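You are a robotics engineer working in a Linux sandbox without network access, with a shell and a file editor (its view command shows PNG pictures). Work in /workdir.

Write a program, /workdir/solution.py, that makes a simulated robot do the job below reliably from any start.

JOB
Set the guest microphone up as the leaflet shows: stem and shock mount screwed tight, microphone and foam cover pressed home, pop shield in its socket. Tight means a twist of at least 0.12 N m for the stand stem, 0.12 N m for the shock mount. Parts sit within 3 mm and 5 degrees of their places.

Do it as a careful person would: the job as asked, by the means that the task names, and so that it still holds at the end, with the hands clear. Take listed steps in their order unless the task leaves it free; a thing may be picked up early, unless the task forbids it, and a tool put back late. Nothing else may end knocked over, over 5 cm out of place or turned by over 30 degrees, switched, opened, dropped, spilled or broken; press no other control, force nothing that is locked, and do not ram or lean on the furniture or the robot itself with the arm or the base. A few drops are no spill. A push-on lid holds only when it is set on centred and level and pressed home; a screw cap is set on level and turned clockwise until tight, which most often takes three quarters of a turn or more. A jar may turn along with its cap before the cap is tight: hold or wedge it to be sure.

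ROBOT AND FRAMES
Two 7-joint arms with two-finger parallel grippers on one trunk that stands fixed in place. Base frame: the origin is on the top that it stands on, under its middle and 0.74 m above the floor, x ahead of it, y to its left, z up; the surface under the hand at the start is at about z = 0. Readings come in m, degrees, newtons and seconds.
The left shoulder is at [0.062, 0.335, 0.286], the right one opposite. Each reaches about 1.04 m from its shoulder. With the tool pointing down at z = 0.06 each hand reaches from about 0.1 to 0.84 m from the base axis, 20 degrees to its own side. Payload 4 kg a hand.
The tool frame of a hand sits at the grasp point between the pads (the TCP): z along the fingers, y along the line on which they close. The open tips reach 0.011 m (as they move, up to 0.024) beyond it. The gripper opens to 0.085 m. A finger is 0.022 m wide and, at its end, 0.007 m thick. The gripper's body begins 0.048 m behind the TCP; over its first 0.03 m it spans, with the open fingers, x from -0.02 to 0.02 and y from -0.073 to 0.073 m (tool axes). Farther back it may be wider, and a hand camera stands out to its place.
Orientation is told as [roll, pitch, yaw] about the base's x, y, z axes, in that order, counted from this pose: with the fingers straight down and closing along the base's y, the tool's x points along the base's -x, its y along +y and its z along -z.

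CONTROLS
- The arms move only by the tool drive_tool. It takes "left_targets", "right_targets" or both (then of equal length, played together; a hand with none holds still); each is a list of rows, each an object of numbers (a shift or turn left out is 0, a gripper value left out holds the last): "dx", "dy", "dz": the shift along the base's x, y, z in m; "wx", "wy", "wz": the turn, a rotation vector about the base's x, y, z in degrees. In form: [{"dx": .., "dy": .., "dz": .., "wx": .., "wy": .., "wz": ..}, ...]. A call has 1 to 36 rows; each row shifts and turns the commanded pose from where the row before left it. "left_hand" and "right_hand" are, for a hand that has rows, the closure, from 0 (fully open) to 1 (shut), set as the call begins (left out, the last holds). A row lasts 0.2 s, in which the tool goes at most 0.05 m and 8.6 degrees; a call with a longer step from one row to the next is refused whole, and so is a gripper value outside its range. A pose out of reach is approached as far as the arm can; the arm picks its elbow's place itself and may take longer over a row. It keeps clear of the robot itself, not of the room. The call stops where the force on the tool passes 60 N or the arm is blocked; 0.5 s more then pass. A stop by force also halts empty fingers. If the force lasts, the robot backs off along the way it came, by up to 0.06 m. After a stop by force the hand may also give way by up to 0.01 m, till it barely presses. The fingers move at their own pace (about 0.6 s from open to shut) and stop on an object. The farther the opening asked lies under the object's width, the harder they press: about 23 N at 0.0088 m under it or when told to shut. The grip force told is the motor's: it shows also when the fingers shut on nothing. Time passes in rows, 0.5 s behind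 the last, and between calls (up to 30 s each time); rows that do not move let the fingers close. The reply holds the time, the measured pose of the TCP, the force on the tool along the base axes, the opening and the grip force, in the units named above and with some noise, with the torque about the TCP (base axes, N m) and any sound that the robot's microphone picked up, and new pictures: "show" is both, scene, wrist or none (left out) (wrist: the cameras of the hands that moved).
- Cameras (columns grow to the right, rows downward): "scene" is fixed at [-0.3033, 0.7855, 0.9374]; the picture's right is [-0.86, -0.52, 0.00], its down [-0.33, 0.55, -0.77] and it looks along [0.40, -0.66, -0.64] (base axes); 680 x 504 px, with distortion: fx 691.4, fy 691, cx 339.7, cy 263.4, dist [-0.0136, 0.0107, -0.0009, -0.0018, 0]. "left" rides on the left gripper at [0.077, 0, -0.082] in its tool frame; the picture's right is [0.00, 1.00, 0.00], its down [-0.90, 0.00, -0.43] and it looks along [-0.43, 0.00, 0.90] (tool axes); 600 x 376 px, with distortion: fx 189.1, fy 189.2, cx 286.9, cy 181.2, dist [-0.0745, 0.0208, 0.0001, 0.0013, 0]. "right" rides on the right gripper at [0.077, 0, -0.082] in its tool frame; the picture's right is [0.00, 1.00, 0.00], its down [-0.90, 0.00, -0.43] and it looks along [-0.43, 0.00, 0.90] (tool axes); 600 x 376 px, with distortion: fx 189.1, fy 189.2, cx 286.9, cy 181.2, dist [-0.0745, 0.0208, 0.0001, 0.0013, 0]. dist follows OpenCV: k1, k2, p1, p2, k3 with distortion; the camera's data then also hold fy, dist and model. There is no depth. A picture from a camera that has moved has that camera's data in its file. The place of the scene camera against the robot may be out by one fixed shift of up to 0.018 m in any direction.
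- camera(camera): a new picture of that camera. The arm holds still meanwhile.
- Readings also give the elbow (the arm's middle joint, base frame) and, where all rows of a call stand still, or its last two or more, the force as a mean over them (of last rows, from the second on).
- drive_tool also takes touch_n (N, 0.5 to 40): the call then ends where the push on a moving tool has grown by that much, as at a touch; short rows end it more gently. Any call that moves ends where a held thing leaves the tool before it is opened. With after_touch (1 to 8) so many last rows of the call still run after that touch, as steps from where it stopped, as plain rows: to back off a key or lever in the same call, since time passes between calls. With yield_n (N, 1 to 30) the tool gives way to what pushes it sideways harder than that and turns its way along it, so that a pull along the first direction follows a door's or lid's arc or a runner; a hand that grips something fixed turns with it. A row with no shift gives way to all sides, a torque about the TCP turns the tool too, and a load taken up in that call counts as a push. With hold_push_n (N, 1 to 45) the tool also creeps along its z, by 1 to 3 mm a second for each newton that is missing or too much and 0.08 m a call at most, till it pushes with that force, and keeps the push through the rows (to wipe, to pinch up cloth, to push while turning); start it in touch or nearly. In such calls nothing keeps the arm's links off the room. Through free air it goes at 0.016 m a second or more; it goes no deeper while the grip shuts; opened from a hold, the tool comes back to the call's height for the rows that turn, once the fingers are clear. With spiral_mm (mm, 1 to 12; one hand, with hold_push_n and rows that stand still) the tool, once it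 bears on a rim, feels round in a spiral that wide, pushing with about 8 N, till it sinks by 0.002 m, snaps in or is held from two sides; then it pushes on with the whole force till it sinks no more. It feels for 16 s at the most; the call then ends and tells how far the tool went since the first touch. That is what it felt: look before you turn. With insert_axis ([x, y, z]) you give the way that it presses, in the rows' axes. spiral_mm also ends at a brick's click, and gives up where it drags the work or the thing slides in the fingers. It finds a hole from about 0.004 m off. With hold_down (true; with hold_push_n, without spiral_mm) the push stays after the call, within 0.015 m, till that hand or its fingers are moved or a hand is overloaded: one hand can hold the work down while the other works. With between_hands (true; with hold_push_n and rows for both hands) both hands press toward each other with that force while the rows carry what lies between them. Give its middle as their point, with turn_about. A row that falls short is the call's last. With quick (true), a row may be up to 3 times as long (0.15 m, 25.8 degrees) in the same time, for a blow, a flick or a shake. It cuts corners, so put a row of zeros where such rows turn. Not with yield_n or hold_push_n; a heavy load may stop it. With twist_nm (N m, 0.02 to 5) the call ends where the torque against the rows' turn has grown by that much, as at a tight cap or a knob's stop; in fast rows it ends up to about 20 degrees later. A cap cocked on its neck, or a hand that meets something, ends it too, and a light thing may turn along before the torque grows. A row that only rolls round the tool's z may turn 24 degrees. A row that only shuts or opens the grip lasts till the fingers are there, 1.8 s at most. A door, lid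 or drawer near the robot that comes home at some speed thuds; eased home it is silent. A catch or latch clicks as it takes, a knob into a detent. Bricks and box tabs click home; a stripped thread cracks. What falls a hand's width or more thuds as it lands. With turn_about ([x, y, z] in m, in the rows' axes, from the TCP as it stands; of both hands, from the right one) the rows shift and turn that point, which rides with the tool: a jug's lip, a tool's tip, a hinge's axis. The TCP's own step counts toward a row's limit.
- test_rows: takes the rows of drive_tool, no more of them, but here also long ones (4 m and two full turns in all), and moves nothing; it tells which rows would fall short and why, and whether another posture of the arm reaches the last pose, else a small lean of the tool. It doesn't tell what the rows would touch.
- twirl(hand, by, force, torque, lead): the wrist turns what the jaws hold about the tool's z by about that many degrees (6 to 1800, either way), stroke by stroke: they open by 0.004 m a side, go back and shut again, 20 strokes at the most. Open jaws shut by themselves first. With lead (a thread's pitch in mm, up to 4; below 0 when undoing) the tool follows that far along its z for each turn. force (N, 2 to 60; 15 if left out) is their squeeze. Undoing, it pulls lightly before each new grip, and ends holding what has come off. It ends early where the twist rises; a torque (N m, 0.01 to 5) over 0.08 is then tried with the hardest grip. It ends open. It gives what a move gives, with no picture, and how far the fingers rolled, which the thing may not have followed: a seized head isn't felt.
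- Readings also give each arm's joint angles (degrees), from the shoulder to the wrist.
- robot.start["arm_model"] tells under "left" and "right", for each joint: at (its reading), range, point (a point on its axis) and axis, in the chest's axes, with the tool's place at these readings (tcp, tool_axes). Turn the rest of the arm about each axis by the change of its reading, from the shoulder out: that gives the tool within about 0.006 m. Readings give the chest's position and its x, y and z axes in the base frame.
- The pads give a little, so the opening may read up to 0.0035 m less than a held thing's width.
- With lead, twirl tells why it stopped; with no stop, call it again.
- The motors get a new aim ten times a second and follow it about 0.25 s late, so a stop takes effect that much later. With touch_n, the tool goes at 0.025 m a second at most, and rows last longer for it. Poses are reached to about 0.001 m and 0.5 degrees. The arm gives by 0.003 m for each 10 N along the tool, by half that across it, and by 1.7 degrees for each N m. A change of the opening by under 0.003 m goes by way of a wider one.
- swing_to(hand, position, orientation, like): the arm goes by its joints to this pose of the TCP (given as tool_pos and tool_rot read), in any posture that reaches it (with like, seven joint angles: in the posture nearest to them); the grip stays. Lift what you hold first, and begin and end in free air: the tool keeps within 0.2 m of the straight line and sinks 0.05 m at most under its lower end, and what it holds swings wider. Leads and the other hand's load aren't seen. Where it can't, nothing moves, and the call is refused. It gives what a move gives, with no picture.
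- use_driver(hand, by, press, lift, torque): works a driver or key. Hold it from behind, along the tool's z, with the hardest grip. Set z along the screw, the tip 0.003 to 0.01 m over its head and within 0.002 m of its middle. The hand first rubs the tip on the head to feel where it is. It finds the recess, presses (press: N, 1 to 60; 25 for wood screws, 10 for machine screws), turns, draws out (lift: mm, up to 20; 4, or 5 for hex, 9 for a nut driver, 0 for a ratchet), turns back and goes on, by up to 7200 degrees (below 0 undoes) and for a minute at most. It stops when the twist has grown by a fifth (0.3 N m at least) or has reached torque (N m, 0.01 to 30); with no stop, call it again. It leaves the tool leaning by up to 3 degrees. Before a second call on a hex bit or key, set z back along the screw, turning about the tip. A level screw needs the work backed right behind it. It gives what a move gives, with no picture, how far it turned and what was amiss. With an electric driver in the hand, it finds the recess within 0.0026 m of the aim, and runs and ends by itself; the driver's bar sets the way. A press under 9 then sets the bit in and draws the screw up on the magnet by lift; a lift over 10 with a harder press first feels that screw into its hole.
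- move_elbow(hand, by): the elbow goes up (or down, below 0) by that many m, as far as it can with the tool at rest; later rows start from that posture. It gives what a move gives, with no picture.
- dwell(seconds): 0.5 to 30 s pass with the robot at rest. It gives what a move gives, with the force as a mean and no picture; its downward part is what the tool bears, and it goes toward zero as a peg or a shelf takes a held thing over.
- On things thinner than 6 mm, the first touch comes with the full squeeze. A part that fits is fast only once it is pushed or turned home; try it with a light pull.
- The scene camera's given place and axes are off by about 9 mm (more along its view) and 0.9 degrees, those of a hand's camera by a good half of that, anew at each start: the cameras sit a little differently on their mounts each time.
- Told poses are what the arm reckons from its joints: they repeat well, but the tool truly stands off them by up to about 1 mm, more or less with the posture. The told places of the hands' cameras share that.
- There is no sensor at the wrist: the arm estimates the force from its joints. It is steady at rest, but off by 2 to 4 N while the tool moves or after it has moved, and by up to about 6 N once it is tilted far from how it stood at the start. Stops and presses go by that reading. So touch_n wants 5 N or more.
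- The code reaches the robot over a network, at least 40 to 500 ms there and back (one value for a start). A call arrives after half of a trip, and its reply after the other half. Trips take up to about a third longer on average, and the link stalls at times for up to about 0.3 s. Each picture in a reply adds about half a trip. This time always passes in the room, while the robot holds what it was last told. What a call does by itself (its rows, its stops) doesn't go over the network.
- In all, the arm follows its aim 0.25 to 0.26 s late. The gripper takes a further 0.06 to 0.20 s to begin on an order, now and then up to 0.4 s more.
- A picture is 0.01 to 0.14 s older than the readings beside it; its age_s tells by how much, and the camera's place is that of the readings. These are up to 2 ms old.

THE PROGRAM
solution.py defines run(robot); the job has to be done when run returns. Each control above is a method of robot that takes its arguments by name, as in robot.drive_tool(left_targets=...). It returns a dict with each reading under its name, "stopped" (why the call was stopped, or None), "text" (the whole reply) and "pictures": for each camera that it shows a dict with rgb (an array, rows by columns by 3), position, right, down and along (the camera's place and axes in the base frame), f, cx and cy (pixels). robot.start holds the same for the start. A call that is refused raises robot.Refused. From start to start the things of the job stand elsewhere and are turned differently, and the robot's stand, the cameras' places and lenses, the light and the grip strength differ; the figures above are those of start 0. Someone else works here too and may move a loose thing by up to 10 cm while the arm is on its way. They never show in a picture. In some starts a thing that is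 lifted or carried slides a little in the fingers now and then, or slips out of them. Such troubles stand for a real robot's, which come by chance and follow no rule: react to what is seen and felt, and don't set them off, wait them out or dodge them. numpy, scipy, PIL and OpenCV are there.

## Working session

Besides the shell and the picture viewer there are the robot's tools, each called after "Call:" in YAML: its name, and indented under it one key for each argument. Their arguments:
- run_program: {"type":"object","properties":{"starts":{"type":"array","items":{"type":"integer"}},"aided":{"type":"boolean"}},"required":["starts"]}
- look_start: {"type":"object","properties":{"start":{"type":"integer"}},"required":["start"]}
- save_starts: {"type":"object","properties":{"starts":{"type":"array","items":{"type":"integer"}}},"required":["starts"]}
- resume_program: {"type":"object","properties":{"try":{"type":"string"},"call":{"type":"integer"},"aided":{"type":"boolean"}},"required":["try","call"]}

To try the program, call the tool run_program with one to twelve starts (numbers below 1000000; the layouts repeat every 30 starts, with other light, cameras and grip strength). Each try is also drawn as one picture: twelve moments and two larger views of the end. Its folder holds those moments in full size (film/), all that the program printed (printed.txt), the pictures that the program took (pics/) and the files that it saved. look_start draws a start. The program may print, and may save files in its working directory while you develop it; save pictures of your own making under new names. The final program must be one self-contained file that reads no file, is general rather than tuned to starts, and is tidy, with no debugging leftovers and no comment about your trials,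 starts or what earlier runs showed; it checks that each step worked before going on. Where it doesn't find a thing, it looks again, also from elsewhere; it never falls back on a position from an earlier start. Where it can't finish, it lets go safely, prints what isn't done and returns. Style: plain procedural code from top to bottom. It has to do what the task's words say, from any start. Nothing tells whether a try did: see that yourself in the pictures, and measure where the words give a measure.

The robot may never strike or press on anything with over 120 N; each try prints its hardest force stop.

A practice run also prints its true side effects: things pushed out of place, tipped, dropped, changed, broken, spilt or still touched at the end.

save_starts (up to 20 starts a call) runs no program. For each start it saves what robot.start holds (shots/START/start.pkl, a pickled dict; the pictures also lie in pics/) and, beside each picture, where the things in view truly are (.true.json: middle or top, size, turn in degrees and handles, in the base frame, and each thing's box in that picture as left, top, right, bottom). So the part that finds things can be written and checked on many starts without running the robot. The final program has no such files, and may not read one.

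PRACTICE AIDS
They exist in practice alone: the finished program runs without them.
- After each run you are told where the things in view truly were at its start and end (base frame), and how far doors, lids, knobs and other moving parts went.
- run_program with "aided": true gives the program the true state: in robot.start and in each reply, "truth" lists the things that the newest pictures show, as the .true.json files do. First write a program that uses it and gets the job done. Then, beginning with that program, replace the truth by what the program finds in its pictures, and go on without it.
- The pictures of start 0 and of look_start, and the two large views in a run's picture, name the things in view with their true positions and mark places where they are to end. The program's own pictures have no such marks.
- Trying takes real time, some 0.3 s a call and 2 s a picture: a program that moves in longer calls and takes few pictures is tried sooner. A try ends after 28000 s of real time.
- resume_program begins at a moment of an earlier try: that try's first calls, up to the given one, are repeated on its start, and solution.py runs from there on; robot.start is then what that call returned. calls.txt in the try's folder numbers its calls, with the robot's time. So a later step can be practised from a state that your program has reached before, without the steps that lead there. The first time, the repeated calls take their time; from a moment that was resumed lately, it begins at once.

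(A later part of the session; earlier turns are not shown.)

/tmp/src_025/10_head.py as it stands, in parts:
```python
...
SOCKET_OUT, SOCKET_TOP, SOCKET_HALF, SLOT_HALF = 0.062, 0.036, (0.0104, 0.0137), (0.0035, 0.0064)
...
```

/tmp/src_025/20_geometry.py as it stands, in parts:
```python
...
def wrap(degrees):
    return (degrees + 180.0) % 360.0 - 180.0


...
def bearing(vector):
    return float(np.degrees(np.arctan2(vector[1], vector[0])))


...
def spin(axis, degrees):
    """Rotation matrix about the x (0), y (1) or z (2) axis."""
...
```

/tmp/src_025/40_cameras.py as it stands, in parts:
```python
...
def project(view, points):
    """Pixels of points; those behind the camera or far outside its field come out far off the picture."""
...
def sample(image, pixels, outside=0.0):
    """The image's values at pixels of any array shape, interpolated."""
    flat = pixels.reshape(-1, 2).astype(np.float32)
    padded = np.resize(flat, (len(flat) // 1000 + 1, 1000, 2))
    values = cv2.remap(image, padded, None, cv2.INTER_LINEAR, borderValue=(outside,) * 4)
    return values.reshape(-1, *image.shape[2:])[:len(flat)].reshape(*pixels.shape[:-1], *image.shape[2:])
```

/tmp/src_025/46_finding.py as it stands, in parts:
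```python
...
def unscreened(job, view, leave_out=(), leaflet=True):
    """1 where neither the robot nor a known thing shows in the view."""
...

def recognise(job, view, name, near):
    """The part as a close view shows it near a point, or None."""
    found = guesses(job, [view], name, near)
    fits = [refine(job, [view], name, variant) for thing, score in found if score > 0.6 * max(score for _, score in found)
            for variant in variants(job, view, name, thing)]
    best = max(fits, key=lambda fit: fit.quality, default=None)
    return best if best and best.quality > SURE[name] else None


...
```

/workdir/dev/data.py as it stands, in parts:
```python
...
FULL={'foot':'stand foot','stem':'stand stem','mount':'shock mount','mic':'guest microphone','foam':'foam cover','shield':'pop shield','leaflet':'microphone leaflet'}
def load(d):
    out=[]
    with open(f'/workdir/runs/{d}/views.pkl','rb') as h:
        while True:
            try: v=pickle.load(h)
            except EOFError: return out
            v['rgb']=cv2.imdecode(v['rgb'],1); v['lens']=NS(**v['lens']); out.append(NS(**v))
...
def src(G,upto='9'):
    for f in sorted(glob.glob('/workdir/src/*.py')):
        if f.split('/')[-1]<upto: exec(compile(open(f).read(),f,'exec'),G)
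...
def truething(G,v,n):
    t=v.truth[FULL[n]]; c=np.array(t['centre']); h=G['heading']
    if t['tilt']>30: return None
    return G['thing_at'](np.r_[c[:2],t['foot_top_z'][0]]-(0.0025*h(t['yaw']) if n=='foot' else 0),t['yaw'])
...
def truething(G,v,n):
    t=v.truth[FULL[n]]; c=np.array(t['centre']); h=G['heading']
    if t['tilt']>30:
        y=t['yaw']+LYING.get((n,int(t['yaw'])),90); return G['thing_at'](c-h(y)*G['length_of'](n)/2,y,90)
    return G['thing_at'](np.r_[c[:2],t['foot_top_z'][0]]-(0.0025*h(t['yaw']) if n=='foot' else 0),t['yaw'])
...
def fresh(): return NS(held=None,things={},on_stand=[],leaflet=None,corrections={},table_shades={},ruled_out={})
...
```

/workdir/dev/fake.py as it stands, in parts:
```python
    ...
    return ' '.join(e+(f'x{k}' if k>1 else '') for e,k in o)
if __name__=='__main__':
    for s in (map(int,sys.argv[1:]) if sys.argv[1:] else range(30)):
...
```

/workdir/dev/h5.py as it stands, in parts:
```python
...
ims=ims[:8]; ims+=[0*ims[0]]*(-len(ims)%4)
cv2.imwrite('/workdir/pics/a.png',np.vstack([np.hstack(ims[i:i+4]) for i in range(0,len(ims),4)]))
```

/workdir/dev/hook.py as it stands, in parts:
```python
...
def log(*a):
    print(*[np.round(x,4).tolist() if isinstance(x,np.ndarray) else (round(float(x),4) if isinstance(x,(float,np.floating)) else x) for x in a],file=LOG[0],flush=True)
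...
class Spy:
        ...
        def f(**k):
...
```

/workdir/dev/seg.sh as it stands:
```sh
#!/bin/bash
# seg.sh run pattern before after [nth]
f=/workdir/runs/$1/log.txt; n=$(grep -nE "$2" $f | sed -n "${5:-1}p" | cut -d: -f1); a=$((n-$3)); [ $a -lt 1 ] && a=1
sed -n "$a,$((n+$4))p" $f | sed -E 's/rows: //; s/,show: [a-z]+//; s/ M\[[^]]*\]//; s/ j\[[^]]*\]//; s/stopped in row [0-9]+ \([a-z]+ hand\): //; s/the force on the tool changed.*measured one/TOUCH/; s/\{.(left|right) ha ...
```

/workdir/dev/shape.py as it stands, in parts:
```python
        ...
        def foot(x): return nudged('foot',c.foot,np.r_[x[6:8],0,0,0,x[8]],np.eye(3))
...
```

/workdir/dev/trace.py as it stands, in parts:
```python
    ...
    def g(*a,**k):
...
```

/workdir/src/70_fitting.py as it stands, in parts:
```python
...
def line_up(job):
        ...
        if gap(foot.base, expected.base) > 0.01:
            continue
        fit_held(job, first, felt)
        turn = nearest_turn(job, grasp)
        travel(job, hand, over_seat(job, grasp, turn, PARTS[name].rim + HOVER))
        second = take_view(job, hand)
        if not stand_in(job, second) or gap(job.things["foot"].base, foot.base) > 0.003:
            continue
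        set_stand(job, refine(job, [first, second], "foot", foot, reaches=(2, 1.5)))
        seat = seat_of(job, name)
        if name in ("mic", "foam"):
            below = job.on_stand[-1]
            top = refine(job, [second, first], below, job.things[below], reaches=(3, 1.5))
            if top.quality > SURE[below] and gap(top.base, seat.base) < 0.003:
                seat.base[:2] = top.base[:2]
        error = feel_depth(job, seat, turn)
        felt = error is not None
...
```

```bash
cd /workdir; dev/seg.sh 025_start2 'install shield' 0 60 | sed -E 's/; the commanded.*//' | cut -c1-230 | sed -n '8,44p'; echo ......; dev/seg.sh 025_start2 'feel_in' 12 32 5 | sed -E 's/; the commanded.*//' | cut -c1-230
```

```text
280 [847.2] drive r {(2,[0,0,0,0,0,0]),right_hand: .694} -> p[.2738,-.4615,.2881] r[0,.3,-149.9] F[.3,-.5,-.7] o0.0259  
282 [850.2] drive r {(9,[.0457,.0264,-.005,0,0,-20.6])} -> p[.3193,-.4347,.2829] r[0,.2,-170.5] F[.1,.2,.4] o0.0259  
283 [851.2] drive r {(1,[0,0,0,0,0,0])} -> p[.3195,-.4351,.2835] r[0,.3,-170.5] F[1.3,.2,.1] o0.0259  
284 [852.7] drive r {(1,[0,0,0,0,0,0])} -> p[.3195,-.4351,.2835] r[0,.3,-170.5] F[1.1,.1,.3] o0.0259  
285 [855.9] drive r {(12,[0,0,-.06,0,0,0]),touch_n: 9} -> p[.3194,-.4354,.2227] r[0,.2,-170.5] F[-.6,-1.1,.3] o0.0259  
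286 [857.4] drive r {(2,[0,0,0,0,0,0]),right_hand: 1.0} -> p[.3195,-.4353,.223] r[.1,.2,-170.5] F[-.5,-1.8,.5] o0.0101  
287 [859.4] drive r {(6,[0,0,.045,0,0,0])} -> p[.3195,-.4352,.2685] r[0,.3,-170.4] F[0,.3,-.9] o0.0101  
  = take shield held shield base[.0004,0,.2097] axis[.003,0,-1.0] mid[.3208,-.435,.1738] z0.0588 y-80.4 t0.1 TRUE [.321,-.436,.174] y-81.0 t0 z0.058
>> line_up
289 [862.6] drive r {(10,[-.0733,.1697,.0077,.1,-.2,19.3])} -> p[.2456,-.265,.2757] r[0,.3,-151.3] F[.9,-.8,-.5] o0.0101  
290 [863.6] drive r {(1,[0,0,0,0,0,0])} -> p[.2458,-.2652,.276] r[0,.4,-151.3] F[1.5,-1.0,-.7] o0.0101  
  = stand_in True mid[.2861,-.1772,.019] z0.0000 y-58.8 t0.0 q0.76 TRUE [.286,-.18,.019] y-81.0 t0 z0.0
  = fit_held held shield base[.0006,-.0002,.2104] axis[.003,0,-1.0] mid[.2472,-.2642,.1806] z0.0656 y-61.3 t0.2 TRUE [.248,-.265,.181] y-62.0 t0 z0.066
292 [866.3] drive r {(3,[.0686,.0369,-.0043,0,0,2.5])} -> p[.3152,-.228,.2712] r[0,.1,-148.8] F[1.5,-1.3,-.8] o0.0101  
293 [867.3] drive r {(1,[0,0,0,0,0,0])} -> p[.3148,-.2283,.2714] r[0,.1,-148.8] F[1.5,-1.4,-.6] o0.0101  
  = stand_in True mid[.2856,-.177,.019] z0.0000 y-65.1 t0.0 q0.85 TRUE [.286,-.18,.019] y-81.0 t0 z0.0
294 [868.7] drive r {(1,[.0025,-.0055,0,0,0,-.6])} -> p[.3168,-.2339,.2711] r[0,.1,-149.4] F[2.4,-1.1,.4] o0.0101  
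295 [875.5] drive r {(30,[0,0,-.035,0,0,0]),touch_n: 6} -> p[.3171,-.2335,.2357] r[.1,.1,-149.3] F[1.5,-1.3,-.1] o0.0101  
296 [877.1] drive r {(4,[0,0,.035,0,0,0])} -> p[.3173,-.234,.2705] r[.1,.2,-149.3] F[-.5,1.4,-1.6] o0.0101  
  = feel_depth None held shield base[.0006,-.0002,.2104] axis[.003,0,-1.0] mid[.3184,-.2333,.1751] z0.0601 y-59.3 t0.1 TRUE [.319,-.234,.176] y-59.0 t0 z0.061
297 [878.6] drive r {(3,[0,0,.025,0,0,0])} -> p[.3174,-.2333,.2957] r[.1,.1,-149.3] F[.1,.9,-.7] o0.0101  
299 [880.3] drive r {(3,[-.0679,-.0326,-.02,0,0,0])} -> p[.2488,-.267,.2749] r[-.1,.4,-149.3] F[-.3,-.1,0] o0.0101  
300 [881.4] drive r {(1,[0,0,0,0,0,0])} -> p[.2493,-.2667,.275] r[-.1,.3,-149.3] F[-.5,-.1,-.9] o0.0101  
  = recognise foot mid[.285,-.1776,.019] z-.0000 y-81.5 t0.0 q0.60 TRUE [.286,-.18,.019] y-81.0 t0 z0.0
  = stand_in True mid[.286,-.1774,.019] z0.0000 y-59.6 t0.0 q0.73 TRUE [.286,-.18,.019] y-81.0 t0 z0.0
  = fit_held held shield base[.0003,-.0009,.2104] axis[.005,0,-1.0] mid[.2499,-.2651,.1796] z0.0646 y-59.3 t0.1 TRUE [.251,-.266,.18] y-59.0 t0 z0.065
302 [885.9] drive r {(3,[.0649,.0369,-.005,0,-.1,-.2])} -> p[.3143,-.2294,.2692] r[-.1,.2,-149.2] F[1.1,.3,-.2] o0.0101  
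303 [887.0] drive r {(1,[0,0,0,0,0,0])} -> p[.3143,-.2295,.2702] r[-.1,.3,-149.3] F[1.9,.2,.2] o0.0101  
  = stand_in True mid[.2857,-.1772,.019] z0.0000 y-64.3 t0.0 q0.83 TRUE [.286,-.18,.019] y-81.0 t0 z0.0
304 [888.4] drive r {(1,[.0039,-.0049,0,0,0,.7])} -> p[.3182,-.2349,.2698] r[-.1,.3,-148.8] F[1.5,-.8,-.6] o0.0101  
305 [895.2] drive r {(30,[0,0,-.035,0,0,0]),touch_n: 6} -> p[.3184,-.2341,.2344] r[-.1,.3,-148.8] F[.7,-.9,.7] o0.0101  
306 [896.8] drive r {(4,[0,0,.035,0,0,0])} -> p[.3176,-.2342,.2692] r[-.1,.4,-148.7] F[2.3,-1.4,-.1] o0.0101  
  = feel_depth None held shield base[.0003,-.0009,.2104] axis[.005,0,-1.0] mid[.3184,-.2325,.1738] z0.0588 y-58.7 t0.1 TRUE [.319,-.234,.167] y-59.0 t0 z0.052
307 [898.2] drive r {(3,[0,0,.025,0,0,0])} -> p[.3177,-.2346,.2946] r[-.1,.4,-148.7] F[-.9,-2.8,1.5] o0.0101  
309 [900.0] drive r {(3,[-.0675,-.0333,-.02,0,0,0])} -> p[.2504,-.2676,.2739] r[-.1,.4,-148.8] F[1.6,-1.3,-1.5] o0.0101  
310 [901.0] drive r {(1,[0,0,0,0,0,0])} -> p[.2506,-.2679,.2739] r[-.1,.3,-148.7] F[1.9,-.9,-1.9] o0.0101  
  = recognise foot mid[.2851,-.1775,.019] z0.0000 y-81.5 t0.0 q0.65 TRUE [.286,-.18,.019] y-81.0 t0 z0.0
......
  = recognise foot mid[.2849,-.1772,.019] z0.0000 y-81.4 t0.0 q0.62 TRUE [.286,-.18,.019] y-81.0 t0 z0.0
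  = stand_in True mid[.2857,-.1771,.019] z0.0000 y-63.4 t0.0 q0.74 TRUE [.286,-.18,.019] y-81.0 t0 z0.0
  = fit_held held shield base[-.001,-.0012,.2311] axis[.008,0,-1.0] mid[.244,-.2635,.1656] z0.0506 y-63.1 t0.2 TRUE [.246,-.265,.166] y-63.0 t0 z0.051
372 [1027.9] drive r {(7,[.0671,.0336,.0005,0,-.1,-.1])} -> p[.3111,-.232,.2825] r[-.1,.3,-153.1] F[.5,.9,.4] o0.0101  
373 [1029.0] drive r {(1,[0,0,0,0,0,0])} -> p[.311,-.2318,.2827] r[-.1,.3,-153.1] F[.7,1.2,.1] o0.0101  
  = stand_in True mid[.2858,-.1773,.019] z0.0000 y-67.3 t0.0 q0.87 TRUE [.286,-.18,.019] y-81.0 t0 z0.0
374 [1030.3] drive r {(1,[.0018,-.0065,0,0,0,-1.1])} -> p[.313,-.2382,.2823] r[-.1,.3,-154.1] F[1.2,2.2,.5] o0.0101  
375 [1034.6] drive r {(30,[0,0,-.035,0,0,0]),touch_n: 6} -> p[.3129,-.238,.2665] r[-.1,.3,-154.1] F[2.0,.6,.9] o0.0101 the force on the tool changed by as much as was asked
376 [1035.7] drive r {(1,[0,0,.004,0,0,0])} -> p[.3129,-.2379,.2702] r[-.1,.3,-154.1] F[1.9,.1,-.8] o0.0101  
  = feel_depth .0006 held shield base[-.001,-.0012,.2305] axis[.008,0,-1.0] mid[.3127,-.2364,.1547] z0.0397 y-64.1 t0.2 TRUE [.314,-.238,.155] y-64.0 t0 z0.039
  = fit_held held shield base[-.0005,-.0011,.2307] axis[.008,0,-1.0] mid[.3133,-.2363,.1545] z0.0395 y-64.1 t0.2 TRUE [.314,-.238,.155] y-64.0 t0 z0.039
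  = line_up mid[.3114,-.231,.127] z0.0120 y-64.5 t0.0 TRUE [.314,-.238,.155] y-64.0 t0 z0.039 turn 0
>> feel_in
377 [1037.0] drive r {(1,[-.0022,.0055,-.0008,0,-.2,-.4])} -> p[.3102,-.2325,.2696] r[-.2,.6,-154.7] F[.7,.2,.7] o0.0101  
378 [1039.0] drive r {(14,[0,0,-.0165,0,0,0]),touch_n: 6} -> p[.3114,-.232,.2665] r[-.3,.8,-154.7] F[.4,.1,.6] o0.0101 the force on the tool changed by as much as was asked
379 [1040.0] drive r {(1,[0,0,.0032,0,0,0])} -> p[.3106,-.2333,.2691] r[-.3,.7,-154.7] F[.5,-.5,-2.4] o0.0101  
380 [1041.1] drive r {(1,[-.0007,-.0005,0,-.4,.2,.2])} -> p[.3097,-.2325,.2695] r[.4,.4,-154.7] F[1.1,-1.2,-2.0] o0.0101  
381 [1042.1] drive r {(1,[.001,0,.0002,.4,.1,.2])} -> p[.3108,-.2332,.2696] r[-.1,.3,-154.2] F[.2,-1.6,-1.5] o0.0101  
382 [1044.2] drive r {(14,[0,0,-.0165,0,0,0]),touch_n: 6} -> p[.3111,-.2332,.2665] r[-.1,.2,-154.2] F[0,-1.7,-.1] o0.0101 the force on the tool changed by as much as was asked
383 [1045.2] drive r {(1,[0,0,.0032,0,0,0])} -> p[.3111,-.233,.2696] r[-.1,.3,-154.2] F[.2,-1.6,-1.4] o0.0101  
384 [1046.3] drive r {(1,[0,.0011,0,0,-.3,-.3])} -> p[.3107,-.2321,.2701] r[-.3,.7,-154.7] F[.4,-1.6,-1.1] o0.0101  
385 [1049.9] drive r {(14,[0,0,-.0165,0,0,0]),touch_n: 6} -> p[.3117,-.2318,.2531] r[.1,.8,-154.7] F[2.1,-.9,1.9] o0.0101  
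>> press_home
386 [1053.3] drive r {(14,[0,0,-.0164,0,0,0]),touch_n: 7} -> p[.3119,-.232,.2428] r[.1,.7,-154.7] F[1.5,-2.3,-.8] o0.0101 the force on the tool changed by as much as was asked
387 [1054.9] drive r {(2,[0,0,0,0,0,0]),right_hand: .694} -> p[.3104,-.232,.2426] r[.1,.7,-154.7] F[1.4,-2.6,-.1] o0.0259  
388 [1056.6] drive r {(4,[-.0005,-.0001,.0393,0,0,0])} -> p[.3102,-.232,.282] r[.1,.8,-154.7] F[1.7,-.7,.1] o0.0259  
389 [1057.6] drive r {(1,[0,0,0,0,0,0])} -> p[.3101,-.2321,.2817] r[0,.7,-154.7] F[2.1,-.2,.2] o0.0259  
  = stand_in True mid[.286,-.1771,.019] z0.0000 y-62.7 t0.0 q0.85 TRUE [.286,-.18,.019] y-81.0 t0 z0.0
!! SETBACK in seen_height right shield : the shield is not on the stand
> regain_footing
> install shield
>> fetch shield
>>> locate shield
391 [1060.6] drive r {(6,[-.0432,-.0239,-.0071,-.2,.7,4.7])} -> p[.2669,-.256,.2743] r[-.2,-.1,-149.8] F[1.6,.7,.7] o0.0259  
392 [1061.6] drive r {(1,[0,0,0,0,0,0])} -> p[.267,-.256,.2746] r[-.2,-.1,-149.8] F[1.2,1.4,1.0] o0.0259  
  = recognise shield mid[.3625,-.1687,.0083] z0.0083 y76.4 t90.0 q0.87 TRUE [.364,-.171,.008] y-87.0 t91 z-.004
394 [1072.3] drive r {(33,[.1429,.0033,-.1717,0,0,90.0])} -> p[.41,-.2526,.103] r[-.3,-.1,-60.3] F[.5,.4,-1.0] o0.0259  
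395 [1073.5] drive r {(1,[0,0,0,0,0,0])} -> p[.4101,-.2527,.1035] r[-.2,-.2,-60.3] F[.1,.5,-.8] o0.0259  
  = recognise shield mid[.363,-.1693,.0083] z0.0083 y76.6 t90.0 q0.77 TRUE [.364,-.171,.008] y-87.0 t91 z-.004
>>> take shield
397 [1083.9] drive r {(15,[-.2332,-.0224,.3167,0,0,-5.0])} -> p[.1767,-.2752,.4194] r[.1,.1,-64.8] F[1.0,-1.9,-.1] o0.0259  
398 [1085.6] drive r {(2,[0,0,0,0,0,0]),right_hand: 1.0} -> p[.1769,-.2753,.42] r[0,.1,-64.8] F[2.4,-1.1,.1] o0.0  
399 [1086.9] swing r {position: [.178,-.275,.42],orientation: [0,0,-65.0],like: [25.0,-25.034,0,103.56,0,101.474,90.0]} -> p[.1785,-.2749,.4202] r[0,.1,-64.8] F[2.0,-.6,.4] o0.0  
400 [1094.5] swing r {position: [-.024,-.43,.42],orientation: [0,0,140.0],like: [-130.0,-25.034,0,103.56,0,101.474,90.0]} -> p[-.0231,-.4293,.4197] r[-.1,-.1,139.9] F[-1.1,-1.4,1.6] o0.0  
401 [1096.4] swing r {position: [-.138,-.528,.42],orientation: [0,0,135.0],like: [-135.0,-4.548,0,90.109,0,94.439,90.0]} -> p[-.1391,-.5281,.42] r[0,0,134.8] F[.2,-.9,-.6] o0.0  
```

```bash
cd /workdir; grep -E '= (stand_in|recognise foot)|^> install' runs/025_start2/log.txt | sed -E 's/mid\[[^]]*\] z[^ ]* //; s/TRUE \[[^]]*\]/T/; s/ t0.0//; s/ t0 z.*//; s/  = stand_in//' | head -32 | tr '\n' ';'; echo; cat > dev/y1.py <<'E'
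# foot yaw error of all stand_in calls in the logs
import glob,re,sys,numpy as np
for d in sorted(glob.glob('/workdir/runs/02[2-9]_*')+glob.glob('/workdir/runs/03*')):
    try: L=open(d+'/log.txt').read()
    except: continue
    e=[(float(a)-float(b)+180)%360-180 for a,b in re.findall(r'= stand_in True mid\S+ \S+ y(\S+) \S+ \S+ TRUE \S+ y(\S+)',L)]
    if e and np.abs(e).max()>3: print(d[-12:],np.round(e).astype(int).tolist()[:32])
E
python dev/y1.py; cat dev/data.py | sed -n 1,14p;  sed -n 24,70p dev/data.py
```

```text
 True y-71.0 q0.98 T y-71.0; True y-70.8 q0.96 T y-71.0; True y-71.2 q0.95 T y-71.0; True y-71.1 q0.95 T y-71.0;  = recognise foot None cpu2.6; False y-71.1 q0.95 T y-71.0; True y-71.7 q0.96 T y-71.0;  = recognise foot y-70.9 q0.61 T y-71.0; True y-70.9 q0.61 T y-71.0; True y-71.1 q0.93 T y-71.0; True y-71.1 q0.94 T y-71.0;> install stem; True y-67.7 q0.96 T y-71.0; True y-71.2 q0.87 T y-71.0; True y-71.0 q0.96 T y-71.0;> install mount; True y-71.1 q0.97 T y-71.0; True y-71.1 q0.96 T y-71.0; True y-70.9 q0.95 T y-71.0;> install mic; True y-69.6 q0.79 T y-81.0; True y-69.9 q0.79 T y-81.0; True y-70.1 q0.76 T y-81.0;> install foam; True y-63.6 q0.76 T y-81.0; True y-70.3 q0.77 T y-81.0;  = recognise foot y-81.2 q0.62 T y-81.0; True y-61.3 q0.71 T y-81.0;> install shield; True y-58.8 q0.76 T y-81.0; True y-65.1 q0.85 T y-81.0;  = recognise foot y-81.5 q0.60 T y-81.0;
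/022_start10 [1, -114, 0, 0, 0, 0, 0, 0, 0, 0, 0, 0, 0, 0, 0, 0, 0, 0, 0, 0, 0, 0, 0, -2, 0]
/022_start11 [-1, 0, 0, 0, 0, 0, 0, 0, 0, 0, 0, 0, 0, 0, 1, 13, 12, 11, 12, 0, 0, -1, 0, -3, 0]
s/022_start5 [0, 0, -1, 0, -1, 0, 0, 0, 0, 0, 0, 0, 1, 0, 0, 0, 0, 0, 0, 0, 0, 0, 0, -4, 0]
s/022_start6 [0, 0, 0, 0, -1, 0, 0, 0, 0, 0, 0, 0, 0, 0, 0, 11, 11, -66, 8, 6, 0, 0, 0, -1, -1]
/024_start12 [0, 18, 0, 0, 0, 0, 0, 0, 0, 1, 0]
/024_start14 [0, 0, 0, 0, 1, 0, 0, 0, 0, 0, 0, 0, -1, 0, -1, 0, -1, 0, -1, 6, 0, 0, 0, 0, 0, 0, 0, -1, 0]
/024_start15 [0, 0, 0, 0, 0, 0, 0, 0, 0, 1, 0, 0, 0, 0, 0, 0, 0, 0, 0, 0, -4, 0, 0, -1, -1]
/024_start18 [0, 0, -1, 0, 0, -1, 0, 0, 0, 0, 0, 0, 0, -1, 8, 1, 1, 1, 0, 0, 0, 1, 1]
/024_start22 [0, -138, 0, 0, 0, 0, -1, -1, -1, 0, -1, -1, -1, -1, -1, -1, -1]
/025_start12 [0, 0, 0, 0, 0, 0, 0, 0, 0, 1, 0, -1, -1, 0, 0, 0, 0, 0, 0, 0, 0, -4, 0]
/025_start14 [0, 0, 0, 0, 1, 0, 0, 0, 0, 0, 0, 0, -1, 5, 0, 0, 0, 0, -1, 0, 0, -5, -1]
s/025_start2 [0, 0, 0, 0, -1, 0, 0, 0, 3, 0, 0, 0, 0, 0, 11, 11, 11, 17, 11, 20, 22, 16, 21, 17, 22, 17, 25, 22, 22, 18, 18, 14]
/025_start22 [0, 0, 0, 0, 0, 0, 0, 0, -1, 0, -1, 0, 1, 1, 0, 0, 0, 0, 0, 0, 0, 0, 0, -7, -1]
/025_start23 [0, 0, 0, 0, 0, 0, 0, 0, 0, 0, 0, 0, 0, 0, 0, 0, 0, 0, 0, 0, 0, -3, 0]
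/025_start24 [0, 0, 0, 0, 0, 0, 0, 0, 0, 0, 0, 0, 0, 0, 0, 0, 0, 0, 0, 0, 0, -5, 0]
/025_start25 [0, 0, 0, 0, 0, 0, 0, 0, 0, 0, 0, 0, 0, 0, 0, 0, 0, 0, 0, 0, 0, -5, -1]
/025_start27 [0, 0, 0, 0, 0, 0, 0, 0, 0, 0, 0, 0, 0, 1, 0, 0, 0, 0, 0, 0, 0, -6, 0]
/025_start28 [1, 0, 0, 0, 0, 0, 0, 0, 0, 0, 0, 0, 0, 0, 0, 0, 0, 0, 0, 0, 0, 6, 1]
/025_start29 [-1, 0, 0, 0, -1, 0, 0, 0, 0, 0, 0, 0, 0, 0, -1, 0, 0, 0, 0, 0, 0, -4, -13]
import pickle,glob,sys,re,numpy as np,cv2
from types import SimpleNamespace as NS
FULL={'foot':'stand foot','stem':'stand stem','mount':'shock mount','mic':'guest microphone','foam':'foam cover','shield':'pop shield','leaflet':'microphone leaflet'}
def load(d):
    out=[]
    with open(f'/workdir/runs/{d}/views.pkl','rb') as h:
        while True:
            try: v=pickle.load(h)
            except EOFError: return out
            v['rgb']=cv2.imdecode(v['rgb'],1); v['lens']=NS(**v['lens']); out.append(NS(**v))
def dirs():
    D={}
    for d in sorted(glob.glob('/workdir/runs/01[89]_*')+glob.glob('/workdir/runs/020_*')): D[int(d.split('start')[1])]=d.split('/')[-1]
    return dict(sorted(D.items()))
        M[k//cols*H:k//cols*H+i.shape[0],k%cols*W:k%cols*W+i.shape[1]]=i
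    cv2.imwrite(out,M)
def truething(G,v,n):
    t=v.truth[FULL[n]]; c=np.array(t['centre']); h=G['heading']
    if t['tilt']>30: return None
    return G['thing_at'](np.r_[c[:2],t['foot_top_z'][0]]-(0.0025*h(t['yaw']) if n=='foot' else 0),t['yaw'])
def draw(G,v,n,thing,w=120,sc=3,edges=None):
    p,nn=G['outline'](v,n,thing); u=G['pixels_of'](v,thing,p); c=np.clip(u.mean(0),0,[600,376]).round()
    im=cv2.getRectSubPix(v.rgb,(w+1,w+1),tuple(map(float,c))); im=np.clip((im/255.)**0.7*255,0,255).astype(np.uint8); im=cv2.resize(im,None,fx=sc,fy=sc,interpolation=cv2.INTER_CUBIC)
    for q in (u-c+w/2+0.5)*sc-0.5: cv2.circle(im,tuple(int(x*8) for x in q),6,(0,255,0),-1,cv2.LINE_AA,3)
    return im
def truething(G,v,n):
    t=v.truth[FULL[n]]; c=np.array(t['centre']); h=G['heading']
    if t['tilt']>30:
        y=t['yaw']+LYING.get((n,int(t['yaw'])),90); return G['thing_at'](c-h(y)*G['length_of'](n)/2,y,90)
    return G['thing_at'](np.r_[c[:2],t['foot_top_z'][0]]-(0.0025*h(t['yaw']) if n=='foot' else 0),t['yaw'])
LYING={('stem',-51):-90,('mic',143):-90}
def trueleaflet(G,v):
    t=v.truth['microphone leaflet']; y=t['yaw']+90; return G['thing_at'](np.array(t['centre'])*[1,1,0]-G['heading'](y)*0.193/2,y)
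def calibrated(G,s):
    C=pickle.load(open('/workdir/dev/cal.pkl','rb')); V=load(dirs()[s])
    for v in V[::-1]: v.truth={**V[-1].truth,**v.truth}
    for v in V: G['aim_camera'](v,C[s,v.hand]); v.smooth=cv2.GaussianBlur(v.rgb.astype(np.float32)@G['OPPONENT_COLOURS'].T,(0,0),0.7)
    return V
def fresh(): return NS(held=None,things={},on_stand=[],leaflet=None,corrections={},table_shades={},ruled_out={})
def surveyed(G,s):
    V=load(dirs()[s]); job=fresh()
    for v in V[::-1]: v.truth={**V[-1].truth,**v.truth}
    return job,[G['develop'](job,v) for v in V if v.tag=='survey'],V
```

```bash
cd /workdir/dev; cat > y2.py <<'E'
# collect views of the foot with truth
from data import *
G={}; src(G); g=NS(**G); out=[]
for d in sorted(glob.glob('/workdir/runs/02[2-9]_*')+glob.glob('/workdir/runs/03*')):
    d=d.split('/')[-1]
    try: V=load(d)
    except FileNotFoundError: continue
    n=0
    for v in V:
        if v.tag in('find_stand','line_up','seen_height') and FULL['foot'] in v.truth and v.hand in v.corrections and (v.held or v.on_stand):
            v.foot=truething(G,v,'foot'); v.run=d; v.rgb=cv2.imencode('.png',v.rgb)[1]; del v.truth; n+=1
            if n<=18: out.append(v)
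pickle.dump(out,open('feet.pkl','wb')); print(len(out))
E
python y2.py; cat > y3.py <<'E'
from data import *
G={}; src(G); g=NS(**G)
A=pickle.load(open('feet.pkl','rb')); ims=[]
def prep(v):
    v.rgb=cv2.imdecode(v.rgb,1); job=fresh(); job.corrections=v.corrections; job.table_shades=v.shades; G['develop'](job,v); G['where']=lambda job,hand:v.tool
    job.held=NS(**v.held) if v.held else None; job.on_stand=list(v.on_stand); job.things={n:NS(**t) for n,t in v.things.items()}; return job
if __name__=='__main__':
  for run in sys.argv[1:]:
    for v in [v for v in A if v.run==run and v.held and v.held['name']=='shield'][:2]:
        job=prep(v); G['set_stand'](job,v.foot); f=G['refine'](job,[v],'foot',v.foot)
        c=G['pixels_of'](v,v.foot,np.array([[0.055,0,0.03]]))[0].round().astype(int); S=8; x0,y0=c[0]-28,c[1]-28
        im=cv2.resize(np.clip((v.rgb[y0:y0+56,x0:x0+56,::-1]/255.)**0.6*255,0,255).astype(np.uint8),None,fx=S,fy=S,interpolation=cv2.INTER_CUBIC)
        for th,col in((v.foot,(0,255,0)),(f,(0,0,255))):
            for q in G['pixels_of'](v,th,G['outline'](v,'foot',th)[0]): cv2.circle(im,(int((q[0]+.5-x0)*S),int((q[1]+.5-y0)*S)),2,col,-1)
        cv2.putText(im,f"{v.run} {v.tag} {g.wrap(g.bearing(f.axes[:,0])-g.bearing(v.foot.axes[:,0])):.1f}",(5,20),0,0.6,(255,0,0),2); ims.append(im)
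  cv2.imwrite('/workdir/pics/a.png',np.vstack([np.hstack(ims[i:i+4]) for i in range(0,len(ims),4)]))
E
python y3.py 025_start2 025_start22 025_start29 025_start27
```

```text
542
```

View /workdir/pics/a.png

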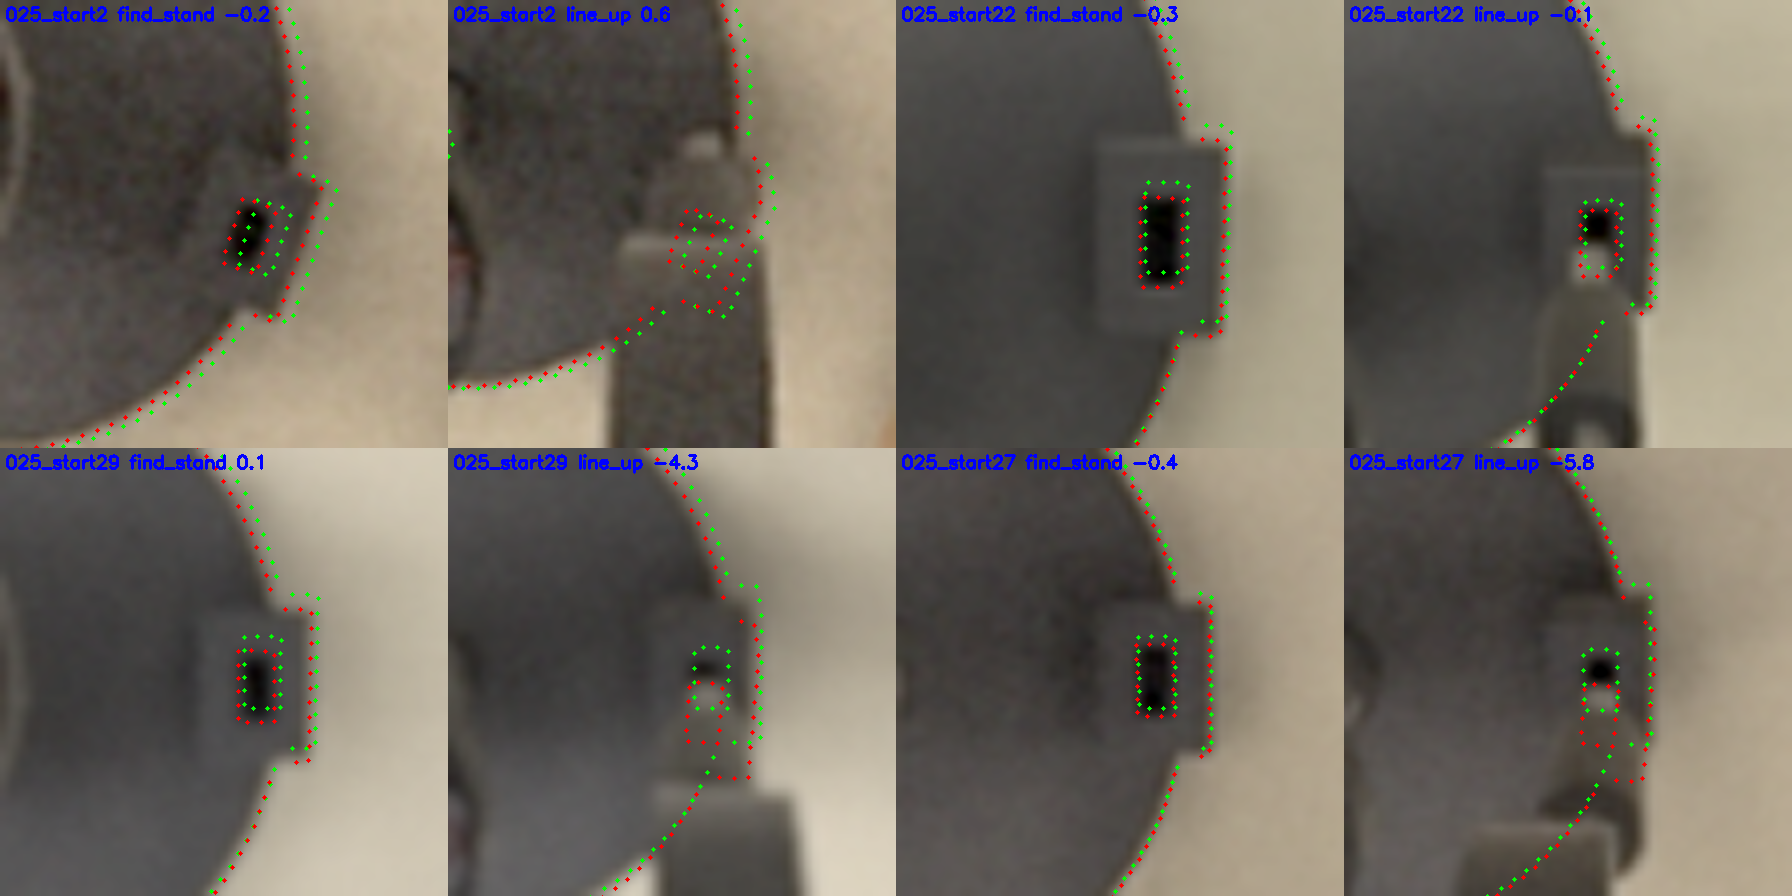

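```bash
cd /workdir; python - <<'E'
p='src/46_finding.py'; s=open(p).read()
s=s.replace('''def recognise(job''','''def slot_heading(job, view, foot):
    """The heading in which the socket's black slot shows on the foot, and how clearly."""
    yaws = np.arange(0, 360, 1.0)
    probes = np.array([[SOCKET_OUT + out + x, y, SOCKET_TOP] for out in (-0.0015, 0, 0.0015)
                       for x, y in ((0, -0.003), (0, 0.003), (-0.007, 0), (0.007, 0), (0, -0.01), (0, 0.01))])
    points = np.array([probes @ spin(2, yaw).T for yaw in yaws]) + foot.base
    light = sample(view.shade, project(view, points))[..., 0].reshape(len(yaws), 3, 6)
    clearness = (light[..., 2:].min(axis=2) - light[..., :2].max(axis=2)).max(axis=1)
    clearness *= sample(unscreened(job, view, ["foot"]), project(view, points)).min(axis=1)
    return yaws[clearness.argmax()], clearness.max()


def recognise(job''')
open(p,'w').write(s)
E
cd dev; cat > y4.py <<'E'
from y3 import *
import time
R=[]; t0=time.time()
for v in A[::1]:
    job=prep(v); G['set_stand'](job,v.foot); f=G['refine'](job,[v],'foot',v.foot,reaches=(4,2))
    y,c=G['slot_heading'](job,v,f); e=g.wrap(y-g.bearing(v.foot.axes[:,0]))
    R.append((v.tag,v.held['name'] if v.held else '-'+v.on_stand[-1],c,e,v.run,v.call))
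from collections import defaultdict
D=defaultdict(list)
for r in R: D[r[:2]].append(r[2:4])
for k,x in sorted(D.items()):
    x=np.array(x); ok=np.abs(x[:,1])<3.1
    print(k,len(x),'right',ok.sum(),'clear p0/10/50',np.percentile(x[ok,0],[0,10,50]).round(2) if ok.any() else None,'wrong max',np.sort(x[~ok,0])[-3:].round(2))
print(time.time()-t0)
E
python y4.py
```

```text
Still running in the background as job /tmp/bash_jobs.1000/6b70450d82fe (pid 8246).
```

```bash
top -bn1 | head -12; free -m
```

```text
top - 19:00:21 up 11:34,  0 users,  load average: 2.76, 2.84, 1.70
Tasks: 80 total, 1 running, 79 sleep, 0 d-sleep, 0 stopped, 0 zombie
%Cpu(s):  0.0 us,  2.4 sy,  0.0 ni, 97.6 id,  0.0 wa,  0.0 hi,  0.0 si,  0.0 st 
MiB Mem :   3984.7 total,   3810.9 free,    272.1 used,     51.5 buff/cache     
MiB Swap:      0.0 total,      0.0 free,      0.0 used.   3712.6 avail Mem 

  PID USER      PR  NI    VIRT    RES    SHR S  %CPU  %MEM     TIME+ COMMAND
    1 root      10 -10   66612  13796   9968 S   0.0   0.3   2:34.09 process_a+
    2 root      20   0       0      0      0 S   0.0   0.0   0:00.01 kthreadd
    3 root      20   0       0      0      0 S   0.0   0.0   0:00.00 pool_work+
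    4 root       0 -20       0      0      0 I   0.0   0.0   0:00.00 kworker/R+
    5 root       0 -20       0      0      0 I   0.0   0.0   0:00.00 kworker/R+
               total        used        free      shared  buff/cache   available
Mem:            3984         272        3810          13          51        3712
Swap:              0           0           0
```

```bash
cd /workdir/dev; sed -i 's/^for v in A\[::1\]:/for v in (NS(**vars(v)) for v in A):/' y4.py; timeout 400 python y4.py
```

```text
('find_stand', '-mount') 3 right 1 clear p0/10/50 [1.74 1.74 1.74] wrong max [0.03 0.06]
('find_stand', '-stem') 5 right 5 clear p0/10/50 [2.01 2.02 2.04] wrong max []
('find_stand', 'foam') 30 right 28 clear p0/10/50 [0.66 1.24 1.47] wrong max [0.03 0.06]
('find_stand', 'mic') 29 right 24 clear p0/10/50 [1.08 1.3  1.57] wrong max [0.02 0.03 0.08]
('find_stand', 'mount') 32 right 29 clear p0/10/50 [1.54 1.66 1.84] wrong max [-0. -0.  0.]
('find_stand', 'shield') 30 right 29 clear p0/10/50 [1.21 1.36 1.5 ] wrong max [0.18]
('find_stand', 'stem') 42 right 36 clear p0/10/50 [0.02 1.6  1.93] wrong max [0.   0.07 0.13]
('line_up', 'foam') 30 right 27 clear p0/10/50 [0.72 1.13 1.55] wrong max [0.05 0.07 0.08]
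('line_up', 'mic') 29 right 23 clear p0/10/50 [1.   1.36 1.6 ] wrong max [0.04 0.06 0.06]
('line_up', 'mount') 32 right 23 clear p0/10/50 [1.41 1.57 1.85] wrong max [0.05 0.06 0.06]
('line_up', 'shield') 30 right 0 clear p0/10/50 None wrong max [0.08 0.08 0.1 ]
('line_up', 'stem') 42 right 25 clear p0/10/50 [1.01 1.66 1.96] wrong max [0.08 0.1  0.1 ]
('seen_height', '-foam') 29 right 25 clear p0/10/50 [0.22 1.16 1.54] wrong max [0.05 0.05 0.08]
('seen_height', '-mic') 29 right 25 clear p0/10/50 [0.99 1.27 1.53] wrong max [0.03 0.03 0.06]
('seen_height', '-mount') 37 right 27 clear p0/10/50 [1.41 1.54 1.83] wrong max [0.05 0.06 0.06]
('seen_height', '-shield') 26 right 0 clear p0/10/50 None wrong max [0.07 0.07 0.08]
('seen_height', '-stem') 87 right 79 clear p0/10/50 [0.31 1.54 1.85] wrong max [0.06 0.07 0.1 ]
34.06418824195862
```

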